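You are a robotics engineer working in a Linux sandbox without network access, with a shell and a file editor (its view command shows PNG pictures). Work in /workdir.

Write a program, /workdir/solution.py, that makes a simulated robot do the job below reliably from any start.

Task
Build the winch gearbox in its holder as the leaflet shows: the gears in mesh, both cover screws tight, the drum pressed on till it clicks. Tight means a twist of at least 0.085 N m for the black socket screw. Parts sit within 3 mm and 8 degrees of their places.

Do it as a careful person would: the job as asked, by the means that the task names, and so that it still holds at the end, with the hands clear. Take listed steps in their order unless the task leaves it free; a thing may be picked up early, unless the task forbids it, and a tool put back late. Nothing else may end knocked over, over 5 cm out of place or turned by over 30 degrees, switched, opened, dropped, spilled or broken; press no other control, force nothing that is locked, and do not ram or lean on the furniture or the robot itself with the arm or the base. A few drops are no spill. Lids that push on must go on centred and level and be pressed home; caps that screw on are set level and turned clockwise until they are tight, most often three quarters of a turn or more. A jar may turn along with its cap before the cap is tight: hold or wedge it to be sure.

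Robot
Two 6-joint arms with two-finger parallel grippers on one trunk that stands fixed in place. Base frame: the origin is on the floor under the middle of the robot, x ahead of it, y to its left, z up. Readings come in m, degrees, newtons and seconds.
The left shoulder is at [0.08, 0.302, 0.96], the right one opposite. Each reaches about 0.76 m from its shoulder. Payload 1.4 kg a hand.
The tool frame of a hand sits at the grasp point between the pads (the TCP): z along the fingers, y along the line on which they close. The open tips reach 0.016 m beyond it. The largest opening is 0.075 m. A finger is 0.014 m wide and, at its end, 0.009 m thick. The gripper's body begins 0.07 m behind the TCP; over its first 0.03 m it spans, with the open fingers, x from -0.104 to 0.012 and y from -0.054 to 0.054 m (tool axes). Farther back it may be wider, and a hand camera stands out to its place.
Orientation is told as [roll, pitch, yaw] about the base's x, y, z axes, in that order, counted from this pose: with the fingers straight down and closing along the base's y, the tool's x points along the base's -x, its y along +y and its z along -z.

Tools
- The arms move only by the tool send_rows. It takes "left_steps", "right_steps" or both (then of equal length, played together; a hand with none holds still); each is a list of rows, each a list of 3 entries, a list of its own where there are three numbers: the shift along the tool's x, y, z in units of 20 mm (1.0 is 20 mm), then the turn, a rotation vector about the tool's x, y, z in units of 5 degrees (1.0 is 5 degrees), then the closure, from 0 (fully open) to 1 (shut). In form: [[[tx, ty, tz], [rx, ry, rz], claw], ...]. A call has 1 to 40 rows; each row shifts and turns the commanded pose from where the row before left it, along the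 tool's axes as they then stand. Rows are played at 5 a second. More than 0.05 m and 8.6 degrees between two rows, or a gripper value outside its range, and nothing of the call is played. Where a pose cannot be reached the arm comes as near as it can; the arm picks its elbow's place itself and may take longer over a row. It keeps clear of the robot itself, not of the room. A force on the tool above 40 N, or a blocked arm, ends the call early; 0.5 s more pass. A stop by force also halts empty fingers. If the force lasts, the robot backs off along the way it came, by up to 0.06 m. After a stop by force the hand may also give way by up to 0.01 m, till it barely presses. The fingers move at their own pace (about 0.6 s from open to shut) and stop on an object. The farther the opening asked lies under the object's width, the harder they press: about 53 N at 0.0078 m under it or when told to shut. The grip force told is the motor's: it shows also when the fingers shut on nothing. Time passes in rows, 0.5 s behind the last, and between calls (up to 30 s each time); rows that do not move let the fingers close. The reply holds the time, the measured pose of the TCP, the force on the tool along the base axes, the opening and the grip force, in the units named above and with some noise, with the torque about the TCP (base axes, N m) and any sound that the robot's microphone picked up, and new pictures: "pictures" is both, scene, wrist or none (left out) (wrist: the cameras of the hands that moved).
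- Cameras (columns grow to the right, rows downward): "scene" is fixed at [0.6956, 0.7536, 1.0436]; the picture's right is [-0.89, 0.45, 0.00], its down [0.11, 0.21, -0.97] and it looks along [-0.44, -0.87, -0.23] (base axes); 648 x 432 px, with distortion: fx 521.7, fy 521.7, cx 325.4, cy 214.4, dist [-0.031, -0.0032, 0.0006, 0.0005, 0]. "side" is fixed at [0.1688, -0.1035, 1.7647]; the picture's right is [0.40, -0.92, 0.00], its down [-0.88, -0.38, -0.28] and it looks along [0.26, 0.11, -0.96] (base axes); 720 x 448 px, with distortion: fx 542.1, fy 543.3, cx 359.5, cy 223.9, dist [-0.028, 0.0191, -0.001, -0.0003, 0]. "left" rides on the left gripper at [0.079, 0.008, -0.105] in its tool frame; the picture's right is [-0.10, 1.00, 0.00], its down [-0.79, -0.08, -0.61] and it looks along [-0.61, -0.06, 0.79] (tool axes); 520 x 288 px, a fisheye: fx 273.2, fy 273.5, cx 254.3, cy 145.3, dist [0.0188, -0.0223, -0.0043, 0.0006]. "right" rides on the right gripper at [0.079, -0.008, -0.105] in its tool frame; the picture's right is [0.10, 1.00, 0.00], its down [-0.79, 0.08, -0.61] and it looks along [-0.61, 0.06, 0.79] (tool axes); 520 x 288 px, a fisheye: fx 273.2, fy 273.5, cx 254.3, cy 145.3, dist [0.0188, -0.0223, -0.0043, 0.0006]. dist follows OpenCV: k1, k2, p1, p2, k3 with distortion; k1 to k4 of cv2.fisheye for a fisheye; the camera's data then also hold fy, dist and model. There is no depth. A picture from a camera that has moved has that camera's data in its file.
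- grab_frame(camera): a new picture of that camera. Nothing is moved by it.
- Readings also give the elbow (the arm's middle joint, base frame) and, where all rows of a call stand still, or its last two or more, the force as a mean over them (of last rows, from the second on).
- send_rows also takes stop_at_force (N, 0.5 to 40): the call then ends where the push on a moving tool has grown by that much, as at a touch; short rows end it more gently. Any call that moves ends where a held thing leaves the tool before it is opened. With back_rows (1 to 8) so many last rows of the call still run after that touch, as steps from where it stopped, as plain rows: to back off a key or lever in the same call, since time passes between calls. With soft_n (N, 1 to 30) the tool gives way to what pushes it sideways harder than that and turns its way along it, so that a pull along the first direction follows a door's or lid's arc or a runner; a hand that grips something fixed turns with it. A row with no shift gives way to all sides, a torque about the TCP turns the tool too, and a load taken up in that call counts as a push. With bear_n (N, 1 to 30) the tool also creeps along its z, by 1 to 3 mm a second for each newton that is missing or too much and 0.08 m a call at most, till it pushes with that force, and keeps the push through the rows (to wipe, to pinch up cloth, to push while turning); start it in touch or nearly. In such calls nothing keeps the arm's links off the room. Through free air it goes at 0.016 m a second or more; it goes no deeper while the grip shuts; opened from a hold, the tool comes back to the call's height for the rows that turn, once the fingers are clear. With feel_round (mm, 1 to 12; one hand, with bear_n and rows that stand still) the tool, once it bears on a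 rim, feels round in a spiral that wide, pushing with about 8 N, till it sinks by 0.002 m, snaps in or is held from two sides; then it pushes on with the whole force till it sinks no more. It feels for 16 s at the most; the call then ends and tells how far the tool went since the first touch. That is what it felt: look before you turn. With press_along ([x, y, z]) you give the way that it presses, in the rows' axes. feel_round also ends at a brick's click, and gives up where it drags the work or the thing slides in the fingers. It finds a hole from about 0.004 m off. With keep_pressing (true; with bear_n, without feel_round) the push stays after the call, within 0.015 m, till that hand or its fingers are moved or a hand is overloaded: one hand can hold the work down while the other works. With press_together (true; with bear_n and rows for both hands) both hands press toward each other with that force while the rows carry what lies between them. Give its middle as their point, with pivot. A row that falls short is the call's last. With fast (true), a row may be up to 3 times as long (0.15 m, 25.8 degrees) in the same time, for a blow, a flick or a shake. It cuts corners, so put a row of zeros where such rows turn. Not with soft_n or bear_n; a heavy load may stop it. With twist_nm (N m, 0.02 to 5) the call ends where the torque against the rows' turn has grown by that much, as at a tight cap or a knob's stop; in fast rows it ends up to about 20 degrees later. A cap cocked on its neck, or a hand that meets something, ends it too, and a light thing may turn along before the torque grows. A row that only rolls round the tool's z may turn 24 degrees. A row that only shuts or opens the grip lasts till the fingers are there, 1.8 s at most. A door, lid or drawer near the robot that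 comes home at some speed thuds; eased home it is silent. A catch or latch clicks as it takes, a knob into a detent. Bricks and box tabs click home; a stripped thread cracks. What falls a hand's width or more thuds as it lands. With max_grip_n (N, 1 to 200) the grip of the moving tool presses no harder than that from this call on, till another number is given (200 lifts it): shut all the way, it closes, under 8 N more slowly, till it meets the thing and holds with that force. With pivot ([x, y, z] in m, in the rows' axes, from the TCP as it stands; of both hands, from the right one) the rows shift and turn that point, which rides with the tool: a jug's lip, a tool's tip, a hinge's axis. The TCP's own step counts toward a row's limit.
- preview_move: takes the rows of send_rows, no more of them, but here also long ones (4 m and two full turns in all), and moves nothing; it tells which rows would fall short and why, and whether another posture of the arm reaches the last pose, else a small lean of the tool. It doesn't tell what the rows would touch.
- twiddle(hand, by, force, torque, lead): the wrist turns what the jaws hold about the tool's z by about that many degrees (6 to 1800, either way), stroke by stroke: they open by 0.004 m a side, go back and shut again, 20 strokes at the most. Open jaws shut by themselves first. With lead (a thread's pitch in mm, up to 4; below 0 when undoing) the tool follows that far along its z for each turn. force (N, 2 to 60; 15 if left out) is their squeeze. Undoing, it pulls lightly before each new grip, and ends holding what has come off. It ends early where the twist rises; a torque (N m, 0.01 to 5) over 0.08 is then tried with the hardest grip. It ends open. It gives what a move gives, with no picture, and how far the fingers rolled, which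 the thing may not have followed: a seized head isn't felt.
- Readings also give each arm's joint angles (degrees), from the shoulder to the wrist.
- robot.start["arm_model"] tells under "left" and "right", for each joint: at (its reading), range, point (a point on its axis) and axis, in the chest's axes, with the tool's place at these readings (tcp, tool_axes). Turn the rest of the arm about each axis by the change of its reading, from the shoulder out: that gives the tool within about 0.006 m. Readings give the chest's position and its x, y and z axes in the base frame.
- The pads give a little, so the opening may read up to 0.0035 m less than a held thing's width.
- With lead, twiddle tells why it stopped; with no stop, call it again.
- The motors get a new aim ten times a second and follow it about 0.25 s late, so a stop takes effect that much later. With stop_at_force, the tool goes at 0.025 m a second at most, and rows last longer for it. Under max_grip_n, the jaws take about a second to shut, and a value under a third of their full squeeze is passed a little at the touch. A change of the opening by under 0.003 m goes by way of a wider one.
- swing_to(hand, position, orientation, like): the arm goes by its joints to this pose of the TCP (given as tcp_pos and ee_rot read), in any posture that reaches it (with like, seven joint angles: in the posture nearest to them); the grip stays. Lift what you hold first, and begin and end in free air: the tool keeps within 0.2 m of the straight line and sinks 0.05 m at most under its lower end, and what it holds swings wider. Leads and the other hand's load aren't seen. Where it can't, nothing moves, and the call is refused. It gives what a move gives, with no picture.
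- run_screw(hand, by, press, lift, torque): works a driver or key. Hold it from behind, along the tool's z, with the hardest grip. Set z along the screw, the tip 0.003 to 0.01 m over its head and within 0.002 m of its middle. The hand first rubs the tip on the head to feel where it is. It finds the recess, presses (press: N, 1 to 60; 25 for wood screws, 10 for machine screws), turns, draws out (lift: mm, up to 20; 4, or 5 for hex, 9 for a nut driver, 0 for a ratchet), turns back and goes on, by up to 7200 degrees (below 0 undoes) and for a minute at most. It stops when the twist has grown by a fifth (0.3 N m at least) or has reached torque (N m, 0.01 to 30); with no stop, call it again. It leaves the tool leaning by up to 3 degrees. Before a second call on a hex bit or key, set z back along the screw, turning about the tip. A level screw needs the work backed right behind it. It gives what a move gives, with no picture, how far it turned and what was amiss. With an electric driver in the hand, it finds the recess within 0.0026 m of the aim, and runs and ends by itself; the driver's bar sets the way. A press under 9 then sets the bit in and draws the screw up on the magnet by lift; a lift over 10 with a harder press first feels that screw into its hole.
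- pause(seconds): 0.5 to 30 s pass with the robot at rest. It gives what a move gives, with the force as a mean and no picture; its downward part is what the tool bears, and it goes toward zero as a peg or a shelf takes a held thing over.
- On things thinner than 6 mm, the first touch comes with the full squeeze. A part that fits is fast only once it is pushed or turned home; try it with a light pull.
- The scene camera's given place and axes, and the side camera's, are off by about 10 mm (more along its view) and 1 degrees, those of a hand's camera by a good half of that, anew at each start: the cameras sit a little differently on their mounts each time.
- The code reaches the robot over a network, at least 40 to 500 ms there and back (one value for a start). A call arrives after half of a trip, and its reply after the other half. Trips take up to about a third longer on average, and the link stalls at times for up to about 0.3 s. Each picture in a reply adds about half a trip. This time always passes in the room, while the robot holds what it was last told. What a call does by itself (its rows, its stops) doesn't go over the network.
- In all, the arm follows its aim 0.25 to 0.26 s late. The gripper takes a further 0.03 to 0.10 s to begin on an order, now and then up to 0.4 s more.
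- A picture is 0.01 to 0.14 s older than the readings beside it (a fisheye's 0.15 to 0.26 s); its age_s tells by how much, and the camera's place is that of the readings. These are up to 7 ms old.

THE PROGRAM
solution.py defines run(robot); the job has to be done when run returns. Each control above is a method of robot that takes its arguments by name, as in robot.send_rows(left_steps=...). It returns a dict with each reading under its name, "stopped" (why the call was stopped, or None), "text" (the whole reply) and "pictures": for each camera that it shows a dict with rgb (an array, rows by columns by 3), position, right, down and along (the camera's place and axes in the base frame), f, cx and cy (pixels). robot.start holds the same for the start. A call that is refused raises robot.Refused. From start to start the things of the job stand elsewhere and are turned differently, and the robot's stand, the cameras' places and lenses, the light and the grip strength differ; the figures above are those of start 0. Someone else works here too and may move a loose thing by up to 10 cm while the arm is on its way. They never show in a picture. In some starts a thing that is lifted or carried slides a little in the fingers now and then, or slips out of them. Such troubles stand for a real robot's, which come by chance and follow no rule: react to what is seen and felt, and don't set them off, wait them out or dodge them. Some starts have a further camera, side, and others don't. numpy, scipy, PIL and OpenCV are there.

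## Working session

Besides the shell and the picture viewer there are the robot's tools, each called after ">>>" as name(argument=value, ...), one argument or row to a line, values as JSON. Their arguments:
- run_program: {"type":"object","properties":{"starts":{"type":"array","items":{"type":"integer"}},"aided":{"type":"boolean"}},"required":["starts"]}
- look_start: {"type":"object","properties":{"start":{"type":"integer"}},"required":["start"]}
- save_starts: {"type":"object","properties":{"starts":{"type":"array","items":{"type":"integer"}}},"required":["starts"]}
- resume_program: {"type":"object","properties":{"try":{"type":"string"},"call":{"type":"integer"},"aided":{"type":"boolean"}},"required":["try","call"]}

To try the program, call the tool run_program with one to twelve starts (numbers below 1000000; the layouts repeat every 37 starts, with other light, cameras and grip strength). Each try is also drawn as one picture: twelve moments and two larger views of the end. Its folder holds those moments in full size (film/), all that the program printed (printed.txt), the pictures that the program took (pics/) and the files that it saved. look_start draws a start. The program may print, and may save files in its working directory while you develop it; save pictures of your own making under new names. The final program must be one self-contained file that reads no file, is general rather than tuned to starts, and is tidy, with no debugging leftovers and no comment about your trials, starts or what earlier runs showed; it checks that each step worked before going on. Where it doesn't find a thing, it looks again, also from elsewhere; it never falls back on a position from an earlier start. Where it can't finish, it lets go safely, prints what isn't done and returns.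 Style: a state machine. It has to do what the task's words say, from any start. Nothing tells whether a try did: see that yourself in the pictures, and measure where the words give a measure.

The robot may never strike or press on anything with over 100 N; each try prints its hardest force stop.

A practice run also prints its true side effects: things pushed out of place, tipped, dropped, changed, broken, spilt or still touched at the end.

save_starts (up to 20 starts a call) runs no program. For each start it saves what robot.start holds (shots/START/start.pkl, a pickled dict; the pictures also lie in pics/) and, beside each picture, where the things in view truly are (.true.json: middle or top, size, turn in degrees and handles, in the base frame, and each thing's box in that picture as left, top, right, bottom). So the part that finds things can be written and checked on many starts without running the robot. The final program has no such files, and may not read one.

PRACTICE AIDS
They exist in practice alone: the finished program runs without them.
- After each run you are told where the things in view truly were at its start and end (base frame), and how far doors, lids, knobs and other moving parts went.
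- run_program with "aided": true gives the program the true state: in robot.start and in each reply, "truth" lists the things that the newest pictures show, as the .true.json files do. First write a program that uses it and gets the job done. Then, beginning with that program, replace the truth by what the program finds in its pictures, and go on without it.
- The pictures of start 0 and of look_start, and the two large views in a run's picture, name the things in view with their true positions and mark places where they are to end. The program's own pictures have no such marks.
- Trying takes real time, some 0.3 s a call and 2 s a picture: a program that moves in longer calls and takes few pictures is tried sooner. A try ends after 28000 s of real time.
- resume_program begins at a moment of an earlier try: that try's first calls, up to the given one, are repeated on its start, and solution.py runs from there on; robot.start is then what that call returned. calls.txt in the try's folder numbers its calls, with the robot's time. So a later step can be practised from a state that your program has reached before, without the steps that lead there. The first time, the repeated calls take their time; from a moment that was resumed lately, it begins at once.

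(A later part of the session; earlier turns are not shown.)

```bash
cd /workdir && cat src/b_shot.py src/d_shapes.py
```

```text
# --------------------------------------------------------------------------
# Pictures
# --------------------------------------------------------------------------

def sample(image, uv):
    return cv2.remap(image, uv[..., 0].astype(np.float32), uv[..., 1].astype(np.float32),
                     cv2.INTER_CUBIC, borderMode=cv2.BORDER_REPLICATE)


def disc(radius):
    return cv2.getStructuringElement(cv2.MORPH_ELLIPSE, (2 * radius + 1,) * 2)


def grown(mask, radius):
    change = cv2.dilate if radius > 0 else cv2.erode
    return change(mask.astype(np.uint8), disc(abs(radius))) > 0


def camera_pose(picture):
    u, _, v = np.linalg.svd(np.array([picture['right'], picture['down'], picture['along']]).T)
    return Pose(picture['position'], u @ v)


class Shot:
    """A picture of a hand camera, with its fisheye lens and its place."""

    def __init__(self, picture, pose):
        self.rgb = picture['rgb'].astype(np.float32)
        self.focal = np.array([picture['f'], picture.get('fy', picture['f'])])
        self.centre = np.array([picture['cx'], picture['cy']])
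        self.dist = np.array(picture['dist'], float)
        self.pose = pose
        self.tool = None
        self.located = False
        self.hidden = np.zeros(self.rgb.shape[:2], bool)
        self.mat_colour = np.array([62.0, 104.0, 92.0])

    def labels(self):
        mat = mat_mask(self.rgb) & ~self.hidden
        if mat.sum() > 3000:
            self.mat_colour = np.median(self.rgb[mat], 0)
        return colour_labels(self.rgb, self.mat_colour)

    def coloured(self, names, crop=np.s_[:]):
        return np.array([name in names for name in COLOURS])[self.labels[crop]] & ~self.hidden[crop]

    def bend(self, theta):
        k, t = self.dist, theta * theta
        return 1 + t * (k[0] + t * (k[1] + t * (k[2] + t * k[3])))

    def project(self, points):
        local = (np.asarray(points) - self.pose.p) @ self.pose.R
        r = norm(local[..., :2]) + 1e-12
        theta = np.minimum(np.arctan2(r, local[..., 2]), 1.4)
        return local[..., :2] * (theta * self.bend(theta) / r)[..., None] * self.focal + self.centre

    def rays(self, uv):
        """Directions in the camera's own axes."""
        m = (np.asarray(uv, float) - self.centre) / self.focal
        theta = r = norm(m) + 1e-12
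        for _ in range(6):
            theta = r / self.bend(theta)
        return np.concatenate([m * (np.sin(theta) / r)[..., None], np.cos(theta)[..., None]], -1)

    def on_level(self, uv, z):
        d = self.rays(uv) @ self.pose.R.T
        return self.pose.p + d * ((z - self.pose.p[2]) / np.minimum(d[..., 2], -0.02))[..., None]

    def shows(self, uv, margin=3):
        """Which pixels lie in the picture and not behind the gripper."""
        h, w = self.hidden.shape
        u, v = np.rint(uv[..., 0]).astype(int), np.rint(uv[..., 1]).astype(int)
        inside = (u >= margin) & (u < w - margin) & (v >= margin) & (v < h - margin)
        return inside & ~self.hidden[np.clip(v, 0, h - 1), np.clip(u, 0, w - 1)]

    def paint(self, solids):
        """Mask of convex solids, each given by points on it."""
        mask = np.zeros(self.hidden.shape, np.uint8)
        for points in solids:
            hull = cv2.convexHull(np.rint(self.project(points) * 8).astype(np.int32))
            cv2.fillConvexPoly(mask, hull, 1, shift=3)
        return mask > 0

    def across(self, points, tangents):
        """Pixels of points on edges, and the directions across those edges."""
        uv = self.project(points)
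        along = unit(self.project(points + tangents * 1e-4) - uv)
        return uv, np.c_[along[:, 1], -along[:, 0]]

    def edges(self, uv, normals, reach, image=None, sign=0):
        """Offset along each normal to the clearest edge within reach, and its contrast."""
        image = self.rgb if image is None else image
        t = np.arange(-reach - 1, reach + 1.01, 0.5)
        line = uv[:, None] + normals[:, None] * t[None, :, None]
        aside = np.c_[-normals[:, 1], normals[:, 0]][:, None]
        strip = sum(sample(image, line + aside * a) for a in (-0.8, 0, 0.8)) / 3
        step = (strip[:, 2:] - strip[:, :-2]).reshape(len(uv), len(t) - 2, -1)
        size = norm(step) * (step.sum(2) * np.reshape(sign, (-1, 1)) >= 0)
        i = np.argmax(size[:, 1:-1] * np.exp(-(t[2:-2] / reach) ** 2 / 2), 1) + 1
        a, b, c = (size[np.arange(len(i)), i + k] for k in (-1, 0, 1))
        peak = np.clip((a - c) / np.minimum(a - 2 * b + c, -1e-6), -1, 1) / 4
        return t[1:-1][i] + peak, b * (b >= a) * (b >= c)


def mat_mask(rgb):
    r, g, b = cv2.split(cv2.GaussianBlur(rgb, (0, 0), 1.0) + 2)
    return (g > 1.15 * r) & (g > 0.93 * b) & (g > 30) & (b > 0.55 * g)


# Colours relative to the mat's: log of red over green, log of blue over green, log of the
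# brightness; then how much each of these varies.
COLOURS = {
    'mat': (0.03, 0.00, 0.00, 0.08, 0.04, 0.35),
    'table': (0.62, -0.14, 0.40, 0.07, 0.06, 0.35),
    'beech': (0.69, -0.31, 0.25, 0.06, 0.08, 0.45),
    'glass': (0.26, 0.12, 0.12, 0.07, 0.035, 0.20),
    'white': (0.46, 0.07, 0.55, 0.07, 0.05, 0.50),
    'grey': (0.46, 0.17, -0.25, 0.07, 0.06, 0.25),
    'black': (0.30, 0.12, -1.30, 0.25, 0.15, 0.42),
    'bronze': (0.75, -0.70, -0.10, 0.13, 0.28, 0.60),
    'orange': (1.07, -0.60, 0.00, 0.12, 0.25, 0.50),
    'red': (1.45, 0.07, -0.10, 0.20, 0.10, 0.50),
    'blue': (0.05, 0.80, 0.00, 0.14, 0.15, 0.50),
    'purple': (0.69, 0.66, 0.30, 0.10, 0.17, 0.45),
}


def colour_labels(rgb, mat_colour):
    """For each pixel, the number of the likeliest of COLOURS."""
    r, g, b = cv2.split(np.log((cv2.GaussianBlur(rgb, (0, 0), 0.7) + 3) / np.float32(mat_colour + 3)))
    features = (r - g, b - g, (r + g + b) / 3)
    costs = [sum(((f - c[k]) / c[k + 3]) ** 2 + 2 * np.log(c[k + 3]) for k, f in enumerate(features))
             for c in COLOURS.values()]
    return np.argmin(costs, 0).astype(np.uint8)


def grid_points(shot):
    """Pixels on the mat's lines, and the directions across those lines."""
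    on_mat = grown(mat_mask(shot.rgb) & ~shot.hidden, -3)
    on_mat[:3] = on_mat[-3:] = on_mat[:, :3] = on_mat[:, -3:] = False
    light = cv2.GaussianBlur(np.log(shot.rgb @ np.float32([0.4, 0.4, 0.2]) + 8), (0, 0), 1.1)
    gx, gy, xx, yy, xy = (cv2.Sobel(light, cv2.CV_32F, a, b) / (8 if a + b == 1 else 4)
                          for a, b in ((1, 0), (0, 1), (2, 0), (0, 2), (1, 1)))
    half = np.hypot((xx - yy) / 2, xy)
    sharp, flat = (xx + yy) / 2 - half, (xx + yy) / 2 + half
    angle = np.arctan2(-2 * xy, yy - xx) / 2
    t = -(gx * np.cos(angle) + gy * np.sin(angle)) / np.minimum(sharp, -1e-6)
    du, dv = t * np.cos(angle), t * np.sin(angle)
    ridge = on_mat & (sharp < -0.006) & (abs(du) < 0.55) & (abs(dv) < 0.55) & (abs(flat) < -0.6 * sharp)
    weight = np.where(on_mat & (sharp < 0), sharp * sharp, 0)
    c, s = (cv2.GaussianBlur(weight * f(2 * angle), (0, 0), 1.8)[ridge] for f in (np.cos, np.sin))
    v, u = np.nonzero(ridge)
    angle = np.arctan2(s, c) / 2
    return np.c_[u + du[ridge], v + dv[ridge]], np.c_[np.cos(angle), np.sin(angle)]


def locate_on_grid(shot, sigma):
    """The camera's pose that puts the mat's lines on multiples of GRID, and its covariance.

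    sigma is how far off shot.pose may be (three radians, three metres). The fit starts on a
    patch and grows from there. None if the lines do not agree on a pose.
    """
    uv, normals = grid_points(shot)
    prior = shot.pose
    spots = shot.on_level(uv, MAT)
    run = unit(shot.on_level(uv + normals[:, ::-1] * [-1, 1], MAT) - spots)
    keep = (norm(spots - prior.p) < 0.4) & (unit(spots - prior.p)[:, 2] < -0.3) & (abs(run).max(1) > 0.93)
    if keep.sum() < 120:
        return None
    uv, normals, spots, run = uv[keep], normals[keep], spots[keep], run[keep]
    rays, axis = shot.rays(uv), (abs(run[:, 0]) > abs(run[:, 1])).astype(int)
    rows = np.arange(len(uv))
    pixel = abs((shot.on_level(uv + normals, MAT) - spots)[rows, axis]) + 1e-5
    stiffness = np.diag(1 / np.square(sigma))

    seeds = spots[::max(1, len(spots) // 60)]
    patches = norm(spots[None] - seeds[:, None]) < 0.035
    waves = np.array([(patches & (axis == k)) @ np.exp(2j * np.pi * spots[:, k] / GRID) for k in (0, 1)])
    merit = abs(waves).min(0)
    best = None
    for _ in range(5):
        seed = np.argmax(merit)
        merit[norm(seeds - seeds[seed]) < 0.04] *= 0.3
        pose = prior.shifted(at(-np.angle(waves[:, seed]) * GRID / 2 / np.pi, 0))
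        away = norm(spots - seeds[seed])
        for radius in (35, 35, 45, 55, 70, 85, 100, 130, 170, 220, 500, 999, 999, 999, 999):
            d = rays @ pose.R.T
            arm = d * ((MAT - pose.p[2]) / d[:, 2])[:, None]
            miss = wrap((pose.p + arm)[rows, axis], GRID) / pixel
            slope = np.eye(3)[axis] - np.outer(d[rows, axis] / d[:, 2], UP)
            J = np.c_[cross(arm, slope), slope] / pixel[:, None]
            scale = 0.7 if radius == 999 else np.maximum(2 * MM / pixel, 0.7)
            weight = (away < radius * MM) / (1 + (miss / scale) ** 2) ** 2
            H = (J.T * weight) @ J + stiffness
            pose = pose.nudged(-np.linalg.solve(H, J.T @ (weight * miss) + stiffness @ pose.minus(prior)))
        share = np.mean(abs(miss) < 0.7)
        if best is None or share > best[0]:
            best = share, pose, np.linalg.inv(H)
        if share > 0.8:
            break
    share, pose, covariance = best
    if share < 0.6:
        return None
    return pose.shifted(at(-np.round((pose.p - prior.p) / GRID) * GRID, 0)), covariance


# --------------------------------------------------------------------------
# The gripper's shape, in the tool frame
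# --------------------------------------------------------------------------

OPENING = 0.075
TIP = 12.5 * MM                     # how far the fingertips reach beyond the TCP
BACK = 7 * MM                       # the fingers' face toward the camera
FINGER_Z = np.array([12.5, 4.5, -3.5, -11.5, -19.5, -33.5, -48.5, -59, -72]) * MM
FINGER_THICK = np.array([2.06, 3.47, 4.92, 6.23, 9.05, 15.0, 21.2, 26, 27]) * MM
FINGER_FRONT = np.array([[7, -0.7, 12.5], [-3.5, -0.66, 12.5], [-13.85, -0.48, 2.5], [-22.5, -0.12, -7.5],
                         [-31.4, 0.54, -17.5], [-40.8, 1.2, -27.5], [-68, 2, -47], [-104, 3, -57],
                         [-104, 3, -72]]) * MM


def finger_outline(width):
    """Points and tangents on the outline of both open fingers, as their camera sees it."""
    def outer(z):
        return np.c_[np.full(len(z), BACK), np.interp(-z, -FINGER_Z, FINGER_THICK), z]

    def front(s):
        return np.array([np.interp(s, range(len(FINGER_FRONT)), c) for c in FINGER_FRONT.T]).T

    z, s = np.linspace(11, -48, 30) * MM, np.linspace(0.2, 5, 25)
    points = np.r_[outer(z), front(s), [[BACK, 0.7 * MM, TIP]] * 3] + [0, width / 2, 0]
    tangents = unit(np.r_[outer(z - MM) - outer(z + MM), front(s - 0.05) - front(s + 0.05), [[0, 1, 0]] * 3])
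    return np.r_[points, points * [1, -1, 1]], np.r_[tangents, -tangents * [1, -1, 1]]


def finger_sections(width):
    """The four corners of each finger at each height of FINGER_Z."""
    front = np.interp(-FINGER_Z, -FINGER_FRONT[1:, 2], FINGER_FRONT[1:, 0])
    one = np.array([[[x, width / 2 + y, z] for x in (BACK, f) for y in (-0.6 * MM, t)]
                    for z, t, f in zip(FINGER_Z, FINGER_THICK, front)])
    return one, one * [1, -1, 1]


def gripper_mask(shot, tool, width):
    solids = [tool @ finger[k:k + 2].reshape(-1, 3)
              for finger in finger_sections(width) for k in range(len(FINGER_Z) - 1)]
    solids += [tool @ np.array([[x, y + dy, z] for x in (0.012, -0.104) for dy in (0, 0.02)
                                for z in (-0.064, -0.09)]) for y in np.arange(-0.07, 0.06, 0.02)]
    return grown(shot.paint(solids), 2)


def camera_on_tool(pictures, nominal, width):
    """Where the camera truly sits on the tool, from the fingers' outline in its pictures."""
    points, tangents = finger_outline(width)
    shots = [Shot(picture, nominal) for picture in pictures]
    view = shots[0]
    light = np.mean([cv2.GaussianBlur(np.log(s.rgb.max(2) + 10), (0, 0), 2) for s in shots], 0)

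    def contrast(shift):
        view.pose = nominal.shifted(shift)
        uv, normals = view.across(points, tangents)
        outside, inside = sample(light, np.stack([uv + 3 * normals, uv - 3 * normals]))
        return np.clip(outside - inside, -0.4, 0.4).sum()

    steps = np.arange(-12, 13) * 2 * MM
    shifts = np.stack(np.meshgrid(steps, steps[4:-4], steps), -1).reshape(-1, 3)
    pose = nominal.shifted(max(shifts[norm(shifts) < 0.028], key=contrast))
    stiffness = np.diag(1 / np.square([0.007] * 3 + [0.008] * 3))
    for reach in (6, 4, 3, 2, 2, 2):
        view.pose = pose
        uv, normals = view.across(points, tangents)
        J = np.zeros((len(uv), 6))
        for k in range(6):
            view.pose = pose.nudged(np.eye(6)[k] * 1e-5)
            J[:, k] = ((view.project(points) - uv) * normals).sum(1) / 1e-5
        H, g = stiffness.copy(), -stiffness @ pose.minus(nominal)
        for shot in shots:
            offset, strength = shot.edges(uv, normals, reach, sign=1)
            weight = np.clip(strength / 20, 0, 1) ** 2 / (1 + (offset * 4 / reach) ** 2) * 8 / len(shots)
            H += (J.T * weight) @ J
            g += J.T @ (weight * offset)
        pose = pose.nudged(np.linalg.solve(H, g))
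    return pose


# --------------------------------------------------------------------------
# The shapes of the parts, and fitting them to pictures
# --------------------------------------------------------------------------

CORNERS = np.array([[-1, -1], [-1, 1], [1, 1], [1, -1]])


def ring(radius, z, count=24, centre=(0.0, 0.0)):
    """Points and tangents on a level circle."""
    a = np.arange(count) * 2 * np.pi / count
    return (at(centre, z) + radius * np.c_[np.cos(a), np.sin(a), 0 * a], np.c_[-np.sin(a), np.cos(a), 0 * a])


def line(a, b, count=8):
    """Points and tangents on a straight edge, without its ends."""
    a, b = np.array(a, float), np.array(b, float)
    return a + (b - a) * np.linspace(0.1, 0.9, count)[:, None], np.tile(unit(b - a), (count, 1))


def box(half, low, high, centre=(0.0, 0.0)):
    """The corners of an upright box."""
    return np.array([at(centre + corner * half, z) for corner in CORNERS for z in (low, high)])


def joined(edges):
    return np.concatenate([e[0] for e in edges]), np.concatenate([e[1] for e in edges])


class Round:
    """A part that is round about its upright axis, given in millimetres from its foot.

    steps are its cylinders (radius, bottom, top); teeth reach beyond those named in toothed.
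    """

    def __init__(self, steps, bore=0.0, toothed=()):
        self.steps = np.array(steps, float) * MM
        self.bore = bore * MM
        self.outer = self.steps.copy()
        self.outer[list(toothed), 0] += 1.5 * MM
        self.height = self.steps[-1, 2]
        self.radius = self.outer[:, 0].max()

    def outline(self, eye):
        """The edges seen from eye, all in the part's own frame."""
        edges = [ring(self.bore, self.height)] if self.bore else []
        for r, low, high in self.steps:
            edges += [ring(r, z, 24 if r < 0.012 else 48) for z in (low, high)]
            for side in (-1, 1):
                a = np.arctan2(eye[1], eye[0]) + side * np.arccos(r / max(r, norm(eye[:2])))
                flank = r * np.array([np.cos(a), np.sin(a)])
                edges.append(line(at(flank, low), at(flank, high), 1 + int((high - low) / (1.2 * MM))))
        points, tangents = joined(edges)
        d = eye - points
        seen = np.ones(len(points), bool)
        for r, low, high in self.steps:
            t0, t1 = np.sort([(z - points[:, 2]) / d[:, 2] for z in (low + 0.05 * MM, high - 0.05 * MM)], 0)
            t0 = np.maximum(t0, 0)
            t = np.clip(-(points * d)[:, :2].sum(1) / (norm(d[:, :2]) ** 2 + 1e-12), t0, t1)
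            seen &= (t1 <= t0) | (norm((points + t[:, None] * d)[:, :2]) > r - 0.05 * MM)
        return points[seen], tangents[seen]

    def solids(self):
        """Points on each of its cylinders."""
        return [np.r_[ring(r, low)[0], ring(r, high)[0]] for r, low, high in self.outer]

    def skin(self):
        return np.concatenate(self.solids() + [np.zeros((1, 3))])


# The case, in a frame on the table under its middle; its length runs along y.
CASE_HALF = np.array([27, 66]) * MM
FLOOR, POST_TOP = 16 * MM, 42 * MM
POST_HALF, POST_SPAN = 14 * MM, np.array([51, 65]) * MM
IN, MID, OUT = 38 * MM, 8 * MM, -22 * MM
SCREW_HOLES = (58 * MM, -58 * MM)
CASE_SOLIDS = [box(CASE_HALF, 4 * MM, FLOOR)] + [
    box((POST_HALF, np.ptp(POST_SPAN) / 2), FLOOR, POST_TOP, (0, s * POST_SPAN.mean())) for s in (-1, 1)]
HOLDER = box((37 * MM, 87 * MM), 0, 12 * MM)

# The block with the shafts and the key, and the cover's rest, in frames of the same kind.
BLOCK_HALF, BLOCK_TOP, HOLE_FLOOR = np.array([26, 104]) * MM, 24 * MM, 8 * MM
BLOCK_HOLES, KEY_HOLE = np.array([85, 51, 17, -17, -51]) * MM, -85 * MM
BLOCK = box(BLOCK_HALF, 0, BLOCK_TOP)
KEY_HANDLE = box((34 * MM, 8 * MM), 78 * MM, 94 * MM, (0, KEY_HOLE))
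REST_TOP = 10 * MM
REST_BARS = [box((32 * MM, 5 * MM), 0, REST_TOP, (0, y)) for y in (-43 * MM, 43 * MM)]

# The robot's own trunk, in the base frame.
TRUNK = box((0.073, 0.46), TABLE, 0.868, (0.073, 0))


class Cover:
    """The clear plate, in a frame under its middle with the case's axes."""
    height = 6 * MM
    radius = norm(CASE_HALF)

    def outline(self, eye):
        edges = [ring(3.3 * MM, self.height, 12, (0, y)) for y in (IN, MID, OUT) + SCREW_HOLES]
        for a, b in zip(CORNERS * CASE_HALF, np.roll(CORNERS, 1, 0) * CASE_HALF):
            facing = (eye[:2] - a) @ (a + b) > 0
            edges.append(line(at(a, self.height * (not facing)), at(b, self.height * (not facing)),
                              int(norm(a - b) / (2.5 * MM))))
        return joined(edges)

    def solids(self):
        return [box(CASE_HALF, 0, self.height)]

    def skin(self):
        return np.array([at(CASE_HALF * (x, y), 0) for x in np.linspace(-1, 1, 5) for y in np.linspace(-1, 1, 11)])


SHAPES = {
    'bush': Round([(5.7, 0, 8), (8.4, 8, 13.5)], bore=3.1),
    'short shaft': Round([(3, 0, 43)]),
    'long shaft': Round([(3, 0, 58)]),
    'spacer': Round([(5.5, 0, 9)], bore=3.2),
    'orange gear': Round([(22.5, 0, 9), (7.5, 9, 18)], bore=3.1, toothed=(0, 1)),
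    'pinion': Round([(7.5, 0, 9), (5.4, 9, 18)], bore=3.0, toothed=(0,)),
    'blue gear': Round([(22.5, 0, 9)], bore=3.1, toothed=(0,)),
    'cover': Cover(),
    'screw': Round([(2.8, 0, 10), (4.8, 10, 16)]),
    'drum': Round([(15, 0, 2), (8.5, 2, 20), (15, 20, 22)]),
}


def case_outline(eye):
    w = CASE_HALF[0]
    edges = [ring(6 * MM, FLOOR, centre=(0, y)) for y in (IN, MID, OUT)]
    edges += [ring(2.75 * MM, POST_TOP, 16, (0, y)) for y in SCREW_HOLES]
    for s in (-1, 1):
        edges.append(line([s * w, -0.05, FLOOR], [s * w, 0.05, FLOOR], 30))
        for y in POST_SPAN * s:
            edges.append(line([-POST_HALF, y, POST_TOP], [POST_HALF, y, POST_TOP], 12))
        for x in (-POST_HALF, POST_HALF):
            edges.append(line([x, s * POST_SPAN[0], POST_TOP], [x, s * POST_SPAN[1], POST_TOP]))
    return joined(edges)


def block_outline(eye):
    corners = [at(corner * BLOCK_HALF, BLOCK_TOP) for corner in CORNERS]
    edges = [line(a, b, int(norm(a - b) / (4 * MM))) for a, b in zip(corners, np.roll(corners, 1, 0))]
    return joined(edges + [ring(3.3 * MM, BLOCK_TOP, 12, (0, y)) for y in BLOCK_HOLES])


def above(shape, level):
    """The outline of a shape without what lies under a level of its own frame."""
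    def outline(eye):
        points, tangents = shape.outline(eye)
        return points[points[:, 2] >= level], tangents[points[:, 2] >= level]
    return outline


def freedom(turns=(0, 0, 0), shifts=(0, 0, 0), axes=np.eye(3)):
    """Covariance of a pose that may be off by these degrees and millimetres along the axes."""
    B = np.kron(np.eye(2), axes)
    return B @ np.diag(np.square(np.r_[np.radians(turns), np.array(shifts) * MM] + 1e-6)) @ B.T


def align(shot, outline, pose, covariance, search=0):
    """The pose that lays an outline on the picture's edges, and the share of it found there.

    With search, the best of the shifts up to that many sigmas is taken as the start.
    """
    def edges_at(pose):
        points, tangents = outline(pose.inv() @ shot.pose.p)
        points = pose @ points
        uv, normals = shot.across(points, tangents @ pose.R.T)
        seen = shot.shows(uv)
        points, uv, normals = points[seen], uv[seen], normals[seen]
        slope = np.array([((shot.project(points + d * 1e-5) - uv) * normals).sum(1) for d in np.eye(3)]).T / 1e-5
        return uv, normals, np.c_[cross(points - pose.p, slope), slope]

    prior, stiffness = pose, np.linalg.inv(covariance)
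    uv, normals, J = edges_at(pose)
    if len(uv) < 12:
        return pose, 0.0
    if search:
        pose = pose.shifted(best_shift(shot, pose, outline, covariance[3:, 3:] * search ** 2))
    for reach in (3, 2, 1.5, 1.5):
        uv, normals, J = edges_at(pose)
        if len(uv) < 12:
            return pose, 0.0
        offset, contrast = shot.edges(uv, normals, reach)
        weight = 4 * np.clip(contrast / 12, 0, 1) ** 2 / (1 + (offset * 3 / reach) ** 2) ** 2
        H = (J.T * weight) @ J + stiffness
        pose = pose.nudged(np.linalg.solve(H, J.T @ (weight * offset) - stiffness @ pose.minus(prior)))
    return pose, float(np.mean((abs(offset) < 0.7) * np.clip(contrast / 10, 0, 1)))


def best_shift(shot, pose, outline, spread):
    """The shift within the ellipsoid spread at which the outline meets the most contrast."""
    points, tangents = outline(pose.inv() @ shot.pose.p)
    points = pose @ points
    normals = shot.across(points, tangents @ pose.R.T)[1]
    sizes, axes = np.linalg.eigh(spread)
    pixel = norm(pose.p - shot.pose.p) / shot.focal[0]
    counts = np.minimum(np.ceil(np.sqrt(sizes[1:]) / pixel / 1.2), 14).astype(int)
    grid = np.stack(np.meshgrid(*(np.linspace(-1, 1, 2 * n + 1) for n in counts)), -1).reshape(-1, 2)
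    grid = grid[norm(grid) <= 1]
    shifts = (grid * np.sqrt(sizes[1:])) @ axes[:, 1:].T
    uv = shot.project(points + shifts[:, None])
    contrast = norm(sample(shot.rgb, uv + normals) - sample(shot.rgb, uv - normals))
    merit = (np.sqrt(np.minimum(contrast, 60)) * shot.shows(uv)).mean(1)
    return shifts[np.argmax(merit * (1 - 0.1 * norm(grid) ** 2))]
```

```bash
cd /workdir && cat src/e_relief.py src/f_bench.py
```

```text
# --------------------------------------------------------------------------
# Room for the gripper
# --------------------------------------------------------------------------

# What each finger touches with: boxes of (lower end, upper end, front, thickness), tool frame.
FINGER_BOXES = np.array([[15.8, 4.3, -6.5, 9.3], [4.3, -11.2, -33, 10.3], [-11.2, -13.4, -33, 16],
                         [-13.4, -33, -54, 18.3], [-33, -47, -83, 24], [-47, -70, -104, 27]]) * MM
HEEL = np.array([7.5, 0, 15.8]) * MM        # the fingertips' corner toward the camera
TOE = np.array([-6.5, 0, 15.8]) * MM        # and the one away from it
BODY_BOXES = np.array([[[-104, -54, -100], [12, 54, -70]], [[-80, -36, -200], [-8, 36, -100]],
                       [[0, -14, -135], [80, 14, -112]], [[68, -24, -142], [95, 24, -100]],
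                       [[95, -24, -142], [110, 24, -112]]]) * MM


def box_skin(low, high, step):
    """Points on the faces of a box."""
    counts = np.ceil((np.array(high) - low) / step).astype(int) + 1
    index = np.indices(counts).reshape(3, -1).T
    index = index[((index == 0) | (index == counts - 1)).any(1)]
    return low + index * (np.array(high) - low) / (counts - 1)


@functools.lru_cache(maxsize=None)
def gripper_skin(width):
    """Points on the gripper at this opening."""
    half = width / 2
    finger = [box_skin([front, half, top], [HEEL[0], half + thick, end], 4 * MM if end > -0.02 else 7 * MM)
              for end, top, front, thick in FINGER_BOXES]
    finger = np.concatenate(finger)
    return np.concatenate([finger, finger * [1, -1, 1]] + [box_skin(*b, 9 * MM) for b in BODY_BOXES])


@functools.lru_cache(maxsize=None)
def headroom(width):
    """The room that each point of gripper_skin is to keep under it."""
    return np.interp(-gripper_skin(width)[:, 2], np.array([-5, -4, 30, 70]) * MM, np.array([0, 1.5, 3, 8]) * MM)


def tips_at(point, R):
    """The tool's pose with the fingertips' lowest corner level with point, and their pads over it."""
    tilt = Pose(point, R).tilt
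    corner, ahead = (HEEL, 1) if tilt > -1 else (TOE, -1)
    return Pose(point + cross(UP, R[:, 1]) * ahead * np.interp(abs(tilt), (0, 20), (6.5, 4)) * MM - R @ corner, R)


class Relief:
    """The height of everything on the table, in cells of a millimetre."""
    CORNER, SIZE = np.array([0.0, -0.55]), (900, 1150)
    MARGINS = (1, 2, 3, 5, 8, 12)

    def __init__(self, ground, solids):
        """ground is a coarser map of heights in millimetres; solids are sets of points."""
        heights = cv2.resize(ground, self.SIZE[::-1], interpolation=cv2.INTER_NEAREST)
        layer = np.zeros_like(heights)
        for points in sorted(solids, key=lambda points: points[:, 2].max()):
            cells = np.rint((points[:, :2] - self.CORNER)[:, ::-1] / MM * 8).astype(np.int32)
            cv2.fillConvexPoly(layer, cv2.convexHull(cells), round((points[:, 2].max() - TABLE) / MM), shift=3)
        self.layers = {m: cv2.dilate(np.maximum(heights, layer), disc(m)) for m in self.MARGINS}

    def under(self, points, margin):
        cells = np.rint((points[..., :2] - self.CORNER) / MM).astype(int)
        rows, columns = (np.clip(cells[..., k], 0, self.SIZE[k] - 1) for k in (0, 1))
        return TABLE + self.layers[margin][rows, columns] * MM

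    def room(self, pose, *widths):
        """Millimetres that the gripper has to its sides at this pose, at each opening; 0 if none."""
        points = pose @ np.concatenate([gripper_skin(w) for w in widths])
        points[:, 2] -= np.concatenate([headroom(w) for w in widths])
        room = 0
        for margin in self.MARGINS:
            if (points[:, 2] < self.under(points, margin)).any():
                break
            room = margin
        return room

    def lift(self, points):
        """How far the points have to rise to pass over everything."""
        return (self.under(points, self.MARGINS[-1]) - points[..., 2]).max()

    def seen(self, eye, points):
        """The share of the points to which the eye has a clear line."""
        way = np.arange(6, 135, 3)[:, None, None] * MM
        lines = points + unit(eye - points) * way
        return np.mean((lines[..., 2] > self.under(lines, 1) - MM).all(0))


# --------------------------------------------------------------------------
# Finding what is on the table
# --------------------------------------------------------------------------

WOOD = ('beech', 'table', 'bronze')
DARK = ('black', 'grey')
STEEL = ('grey', 'white', 'black', 'glass')
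COLOURS_OF = {'bush': ('bronze',), 'short shaft': STEEL, 'long shaft': STEEL, 'spacer': DARK,
              'orange gear': ('orange',), 'pinion': ('white',), 'blue gear': ('blue',),
              'cover': ('glass',), 'screw': DARK, 'drum': ('red',)}
CELL = 2 * MM
CELLS = np.stack(np.meshgrid(*(c + (np.arange(n // 2) + 0.5) * CELL for c, n in zip(Relief.CORNER, Relief.SIZE)),
                             [0.0], indexing='ij'), -1)[:, :, 0]


def cell_of(points):
    return tuple(np.clip(((points[..., :2] - Relief.CORNER) / CELL).astype(int), 0, np.array(CELLS.shape[:2]) - 1).T)


class Thing:
    """A part of the gearbox, and where it is."""

    def __init__(self, kind, pose):
        self.kind, self.pose = kind, pose

    @property
    def shape(self):
        return SHAPES[self.kind]

    def solids(self):
        return [self.pose @ solid for solid in self.shape.solids()]

    @property
    def middle(self):
        return self.pose @ at((0, 0), self.shape.height / 2)

    @property
    def lying(self):
        return self.pose.R[2, 2] < 0.7

    def bearings(self):
        """Itself, and the ways in which it could lie on its side at the same place."""
        things = [self]
        if self.kind == 'screw':
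            for yaw in range(0, 360, 30):
                R = spin(yaw) @ turn([0, np.radians(75), 0])
                things.append(Thing(self.kind, Pose(self.pose.p + UP * 4.7 * MM - R[:, 2] * self.shape.height / 2, R)))
        return things

    def likeness(self, shot):
        return likeness(shot, self.solids(), COLOURS_OF[self.kind])


def likeness(shot, solids, colours):
    """How well a silhouette agrees with the pixels of these colours, from 0 to 1.

    Also gives how many of its pixels are in view, and how far the colours lie off it, in pixels.
    """
    corners = shot.project(np.concatenate(solids))
    low = np.maximum(corners.min(0) - 8, 0).astype(int)
    high = np.minimum(corners.max(0) + 9, shot.hidden.shape[::-1]).astype(int)
    if (high - low < 12).any():
        return 0.0, 0, np.zeros(2)
    crop = np.s_[low[1]:high[1], low[0]:high[0]]
    whole = shot.paint(solids)[crop]
    inside = whole & ~shot.hidden[crop]
    own = shot.coloured(colours, crop) & grown(whole, 4)
    if inside.sum() < 0.25 * whole.sum() or not (own & inside).any():
        return 0.0, inside.sum(), np.zeros(2)
    found = own | (inside & shot.coloured(STEEL, crop))
    offset = np.mean(np.nonzero(found), 1) - np.mean(np.nonzero(inside), 1)
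    score = (found & inside).sum() / (found | inside).sum() * min(1, 1.6 * own[inside].mean())
    return score, inside.sum(), offset[::-1]


def agreement(shots, solids, colours):
    """The likeness in the two best of the pictures that show the solids large enough."""
    scores = [score * min(1, pixels / 60) for score, pixels, _ in (likeness(s, solids, colours) for s in shots)]
    return np.mean(sorted(scores)[-2:])


def centred(shot, thing):
    """The thing, shifted on its level till it lies on its colour in the picture."""
    for _ in range(3):
        middle = thing.middle
        way = shot.on_level(shot.project(middle) + thing.likeness(shot)[2], middle[2]) - middle
        thing = Thing(thing.kind, thing.pose.shifted(way))
    return thing


def shaft_fit(shot, pose, doubt):
    """A shaft's pose in the block, the share of its edges found, and that of a long one's upper end."""
    pose, share = align(shot, above(SHAPES['short shaft'], BLOCK_TOP - HOLE_FLOOR + 2 * MM), pose,
                        freedom((0.7, 0.7, 0), (doubt, doubt, 0)), 1.5)
    upper = above(SHAPES['long shaft'], SHAPES['short shaft'].height + 3 * MM)
    return pose, share, align(shot, upper, pose, freedom((0.3, 0.3, 0)))[1]


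def foot_shift(shot, shaft, rim, screens):
    """How far the foot of a held shaft is off its pose, by what it hides of the bush under it.

    rim is the top of that bush, and screens are solids that may hide some of it too.
    """
    flange = grown(shot.paint([rim @ ring(SHAPES['bush'].radius, 0)[0]]), -1) & ~grown(shot.paint(screens), 2)
    steel = np.maximum(shot.rgb[flange] @ [-0.6, 0, 1], 0)
    if len(steel) < 100:
        return np.zeros(3)
    foot = shaft @ np.r_[ring(2 * MM, 0)[0], ring(2.8 * MM, MM)[0], ring(2.8 * MM, 0.02)[0]]
    shifts = np.array([spin(shot.tool.yaw) @ (x, y, 0) for x in range(-24, 25) for y in range(-5, 6)]) * 0.25 * MM
    masks = np.array([shot.paint([foot + shift])[flange] for shift in shifts])
    match = unit(masks - masks.mean(1, keepdims=True)) @ unit(steel - steel.mean())
    return shifts[match.argmax()] * (match.max() > 0.7)


def top_view(shots, colours, z, farthest=0.5):
    """For each of CELLS, the share of the views that show these colours at that height; -1 if none."""
    votes, total = np.zeros((2,) + CELLS.shape[:2], np.float32)
    for shot in shots:
        way = CELLS + (UP * z - shot.pose.p)
        near = (norm(way) < farthest) & (way @ shot.pose.R[:, 2] > 0.5 * norm(way))
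        uv = shot.project(way[near] + shot.pose.p)
        seen = shot.shows(uv)
        near[near] = seen
        u, v = np.rint(uv[seen]).astype(int).T
        weight = norm(way[near]) ** -3
        votes[near] += weight * shot.coloured(colours)[v, u]
        total[near] += weight
    return np.where(total > 0, votes / (total + 1e-9), -1)


def find_slab(view, half):
    """The level frame of the rectangle that stands out best in a top view, and how well."""
    reach = int((norm(half) + 0.012) / CELL)
    spots = np.dstack(np.meshgrid(*[np.arange(-reach, reach + 1) * CELL] * 2, indexing='ij'))
    best = Pose([0, 0, TABLE]), 0.0
    for yaw in range(-90, 90, 3):
        beyond = (abs(spots @ spin(yaw)[:2, :2]) - half).max(2)
        inside, around = beyond < 0, (beyond > 0) & (beyond < 0.01)
        merit = cv2.filter2D(np.maximum(view, 0), -1, np.float32(inside / inside.sum() - around / around.sum()))
        if merit.max() > best[1]:
            best = Pose(at(CELLS[np.unravel_index(merit.argmax(), merit.shape)], TABLE), spin(yaw)), merit.max()
    return best


def nearest_views(shots, points):
    """The two pictures that show the points best."""
    rated = [(shot.shows(shot.project(points)).mean(), norm(shot.pose.p - points.mean(0)), shot) for shot in shots]
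    return [shot for share, _, shot in sorted(rated, key=lambda r: r[1] / (r[0] ** 2 + 1e-6))[:2] if share > 0.5]


def fit_slab(shots, outline, pose, turns=(0, 180)):
    """The best fit of an outline near a rough pose, which may be the wrong way round."""
    fits = []
    for yaw in turns:
        fit, shares = Pose(pose.p, spin(yaw) @ pose.R), [0.0]
        for k, shot in enumerate(nearest_views(shots, pose @ outline(UP)[0])):
            fit, share = align(shot, outline, fit, freedom((0, 0, 2), (3, 3, 0)), 0 if k else 2.5)
            shares.append(share)
        fits.append((fit, np.mean(shares[1:] or shares)))
    return max(fits, key=lambda fit: fit[1])


def find_case(shots):
    pose, merit = find_slab(top_view(shots, ('purple',), TABLE + FLOOR, 0.35), CASE_HALF)
    if merit < 0.3:
        return None
    pose, share = fit_slab(shots, case_outline, pose)
    filled = max(likeness(shot, [pose @ solid for solid in CASE_SOLIDS], ('purple',))[0] for shot in shots)
    return pose if share > 0.5 and filled > 0.8 else None


def covers(pose, half, point):
    return (abs((pose.inv() @ point)[:2]) < half).all()


class Bench:
    """The table as far as it is known: the case, the parts, and all that is in the way."""

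    def __init__(self):
        self.case = self.block = self.rest = None
        self.loose, self.fitted = [], []
        self.ground = np.zeros(CELLS.shape[:2], np.uint8)
        self.mat = self.bare = np.zeros(CELLS.shape[:2], bool)

    def fixtures(self):
        stem = box((5 * MM, 5 * MM), 0, 80 * MM, (0, KEY_HOLE))
        groups = ((self.case, CASE_SOLIDS + [HOLDER]), (self.block, [BLOCK, stem, KEY_HANDLE]), (self.rest, REST_BARS))
        return [TRUNK] + [pose @ solid for pose, solids in groups if pose for solid in solids]

    def relief(self, without=()):
        things = [thing for thing in self.loose + self.fitted if thing not in without]
        return Relief(self.ground, self.fixtures() + [solid for thing in things for solid in thing.solids()])

    def of_kind(self, kind):
        return [thing for thing in self.loose if thing.kind == kind]

    def at_place(self, place):
        """The fitted parts on the axis at this place of the case."""
        axis = self.case @ at((0, place), 0)
        return [thing for thing in self.fitted if norm((thing.pose.p - axis)[:2]) < 4 * MM]

    def with_moved(self, thing, there):
        """The bench as it would be with a loose thing at another place."""
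        bench = copy.copy(self)
        bench.loose = [there if other is thing else other for other in self.loose]
        return bench

    def swap_names(self, thing, kind):
        """The thing has proved to be of this kind, so one that was taken for such is of its kind."""
        others = self.of_kind(kind)
        if others:
            others[0].kind, others[0].pose = thing.kind, Pose(at(others[0].middle, thing.pose.p[2]))
        thing.kind = kind
        self.loose.append(self.loose.pop(self.loose.index(thing)))

    def find_again(self, shots, lost):
        """Looks for one thing in new pictures; whether it was found."""
        others = self.loose = [thing for thing in self.loose if thing is not lost]
        found = self.sight_cover(shots) if lost.kind == 'cover' else self.sightings(shots, [lost.kind], others)
        self.loose = others + found
        return bool(found)

    def read(self, shots, wanted):
        """Takes in a round of pictures. wanted are the kinds of the parts that are not fitted yet."""
        self.read_ground(shots)
        self.read_block(shots)
        self.loose = self.sight_cover(shots) if 'cover' in wanted else []
        self.loose += self.sightings(shots, wanted)

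    def read_block(self, shots):
        """The block is found by the red key that stands at one of its ends."""
        key = find_slab(top_view(shots, ('red',), TABLE + KEY_HANDLE[:, 2].mean()), KEY_HANDLE.max(0)[:2] - (0, KEY_HOLE))[0]
        guesses = [key @ Pose([0, 0, 0], spin(yaw + half)) @ Pose([0, -KEY_HOLE, 0])
                   for yaw in (-6, -3, 0, 3, 6) for half in (0, 180)]
        fits = [fit_slab(shots, block_outline, guess, (0,)) for guess in guesses + [self.block] if guess]
        pose, share = max(fits, key=lambda fit: fit[1] + agreement(shots, [fit[0] @ BLOCK], WOOD))
        if share > 0.25:
            self.block = pose

    def shafts_in_block(self, shots):
        """A rating for each length of shaft in each hole of the block that holds one."""
        for y in BLOCK_HOLES:
            pose = Pose(self.block @ at((0, y), HOLE_FLOOR))
            fits = [shaft_fit(shot, pose, 1) for shot in nearest_views(shots, pose.p[None] + UP * 0.04)]
            if fits and np.mean([fit[1] for fit in fits]) > 0.42:
                yield 1.5, Thing('short shaft', pose)
                yield 1.5 + np.mean([fit[2] for fit in fits]), Thing('long shaft', pose)

    def sight_cover(self, shots):
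        """The cover, on its rest or flat on the table."""
        found = []
        for z in (REST_TOP, 0) if self.rest else (REST_TOP,):
            pose, merit = find_slab(top_view(shots, ('glass',), TABLE + z + 4 * MM), CASE_HALF)
            if merit > 0.3:
                found.append(fit_slab(shots, SHAPES['cover'].outline, pose.shifted(UP * z)))
        if not found:
            return []
        pose = max(found, key=lambda fit: fit[1])[0]
        if pose.p[2] > TABLE + REST_TOP / 2:
            self.rest = pose.shifted(-UP * REST_TOP)
        return [Thing('cover', pose)]

    def read_ground(self, shots):
        """Maps the mat, the bare table, and the height of the large things that stand on it.

        Dark things count as boxes; white ones, like the leaflet, rise away from the robot.
        """
        teal, wood, dark, white = (top_view(shots, colours, MAT) for colours in
                                   (('mat',), ('table', 'beech'), DARK, ('white',)))
        _, patches, stats, _ = cv2.connectedComponentsWithStats(np.uint8(grown(grown(teal > 0.5, -2), 4)))
        if len(stats) < 2:
            raise Trouble('the cutting mat is not in view')
        self.mat = grown(patches == 1 + stats[1:, cv2.CC_STAT_AREA].argmax(), -2)
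        self.bare = self.mat | (wood > 0.3)
        near, right = np.percentile(CELLS[self.bare][:, :2], 0.3, axis=0)
        other = (teal >= 0) & (teal + wood < 0.12) & (CELLS[..., 0] > near + 0.015) & (CELLS[..., 1] > right + 0.015)
        boxes = grown(grown(other & (dark > 0.5), -9), 9)
        _, patches = cv2.connectedComponents(np.uint8(grown(grown(other & ~boxes, -7), 7)))
        slopes = (np.bincount(patches.ravel(), white.ravel() > 0.6) * CELL ** 2 > 0.003)[patches] & (patches > 0)
        depth = np.zeros(slopes.shape)
        for k in range(1, len(depth)):
            depth[k] = np.where(slopes[k] | ((teal[k] < 0) & (depth[k - 1] > 0)), depth[k - 1] + CELL, 0)
        heights = np.maximum(np.where(depth > 0, 1.45 * depth + 8 * MM, 0), grown(boxes, 13) * 0.08)
        self.ground = np.minimum(heights / MM, 255).astype(np.uint8)

    def floor_at(self, point):
        """The height on which a part stands at this point; None where none is to be expected."""
        for cover in self.of_kind('cover'):
            if covers(cover.pose, CASE_HALF - 2 * MM, point):
                return cover.pose.p[2] + cover.shape.height
        if covers(self.case, HOLDER.max(0)[:2], point) or (self.block and covers(self.block, BLOCK_HALF, point)):
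            return None
        return TABLE

    def on_table(self, thing):
        """Whether the thing has bare table around it, or stands on the cover."""
        around = ring(thing.shape.radius + 9 * MM, 0, 24, thing.middle)[0]
        return thing.pose.p[2] > TABLE + 5 * MM or self.bare[cell_of(around)].mean() > 0.45

    def blobs(self, shots, kind):
        """Places for a thing of this kind under the blobs of its colour, each with its nearest picture."""
        shape, found = SHAPES[kind], []
        floors = {TABLE} | {cover.pose.p[2] + cover.shape.height for cover in self.of_kind('cover')}
        for shot in shots:
            mask = grown(grown(shot.coloured(COLOURS_OF[kind]), 1), -1)
            _, _, stats, centres = cv2.connectedComponentsWithStats(np.uint8(mask))
            for z in floors:
                feet = shot.on_level(centres[1:], z + shape.height / 2) - UP * shape.height / 2
                away = norm(feet - shot.pose.p)
                size = stats[1:, cv2.CC_STAT_AREA] * (away / shot.focal[0]) ** 2
                size /= shape.radius * (1.8 * shape.radius + shape.height)
                for k in np.nonzero((away < 0.42) & (size > 0.25) & (size < 2.5))[0]:
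                    thing = Thing(kind, Pose(at(feet[k], z)))
                    if self.floor_at(thing.pose.p) == z and self.on_table(thing):
                        found.append((away[k] / min(size[k], 0.7), thing, shot))
        kept = []
        for _, thing, shot in sorted(found, key=lambda blob: blob[0]):
            if sum(norm(thing.pose.p - other.pose.p) < 6 * MM for other, _ in kept) < 2:
                kept.append((thing, shot))
        return kept

    def sightings(self, shots, wanted, known=()):
        """The likeliest places of the wanted parts, apart from the known things."""
        rated = list(self.shafts_in_block(shots)) if self.block else []
        for kind in sorted(set(wanted) - {'cover', 'short shaft', 'long shaft'}):
            for thing, shot in self.blobs(shots, kind):
                for bearing in thing.bearings():
                    guess = centred(shot, bearing)
                    if guess.likeness(shot)[0] < 0.35:
                        continue
                    colour = agreement(shots, guess.solids(), COLOURS_OF[kind])
                    edges = [align(view, guess.shape.outline, centred(view, guess).pose, freedom(shifts=(1, 1, 0)))[1]
                             for view in nearest_views(shots, guess.middle[None])]
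                    if colour > 0.3 and edges:
                        rated.append((np.mean(edges) + 0.3 * colour - 0.05 * guess.lying, guess))
        found, wanted = [], list(wanted)
        for score, thing in sorted(rated, key=lambda pair: -pair[0]):
            apart = all(norm((thing.middle - other.middle)[:2]) > thing.shape.radius + other.shape.radius
                        for other in found + [other for other in known if other.kind != 'cover'])
            if score > 0.35 and apart and thing.kind in wanted:
                wanted.remove(thing.kind)
                found.append(thing)
        return found
```

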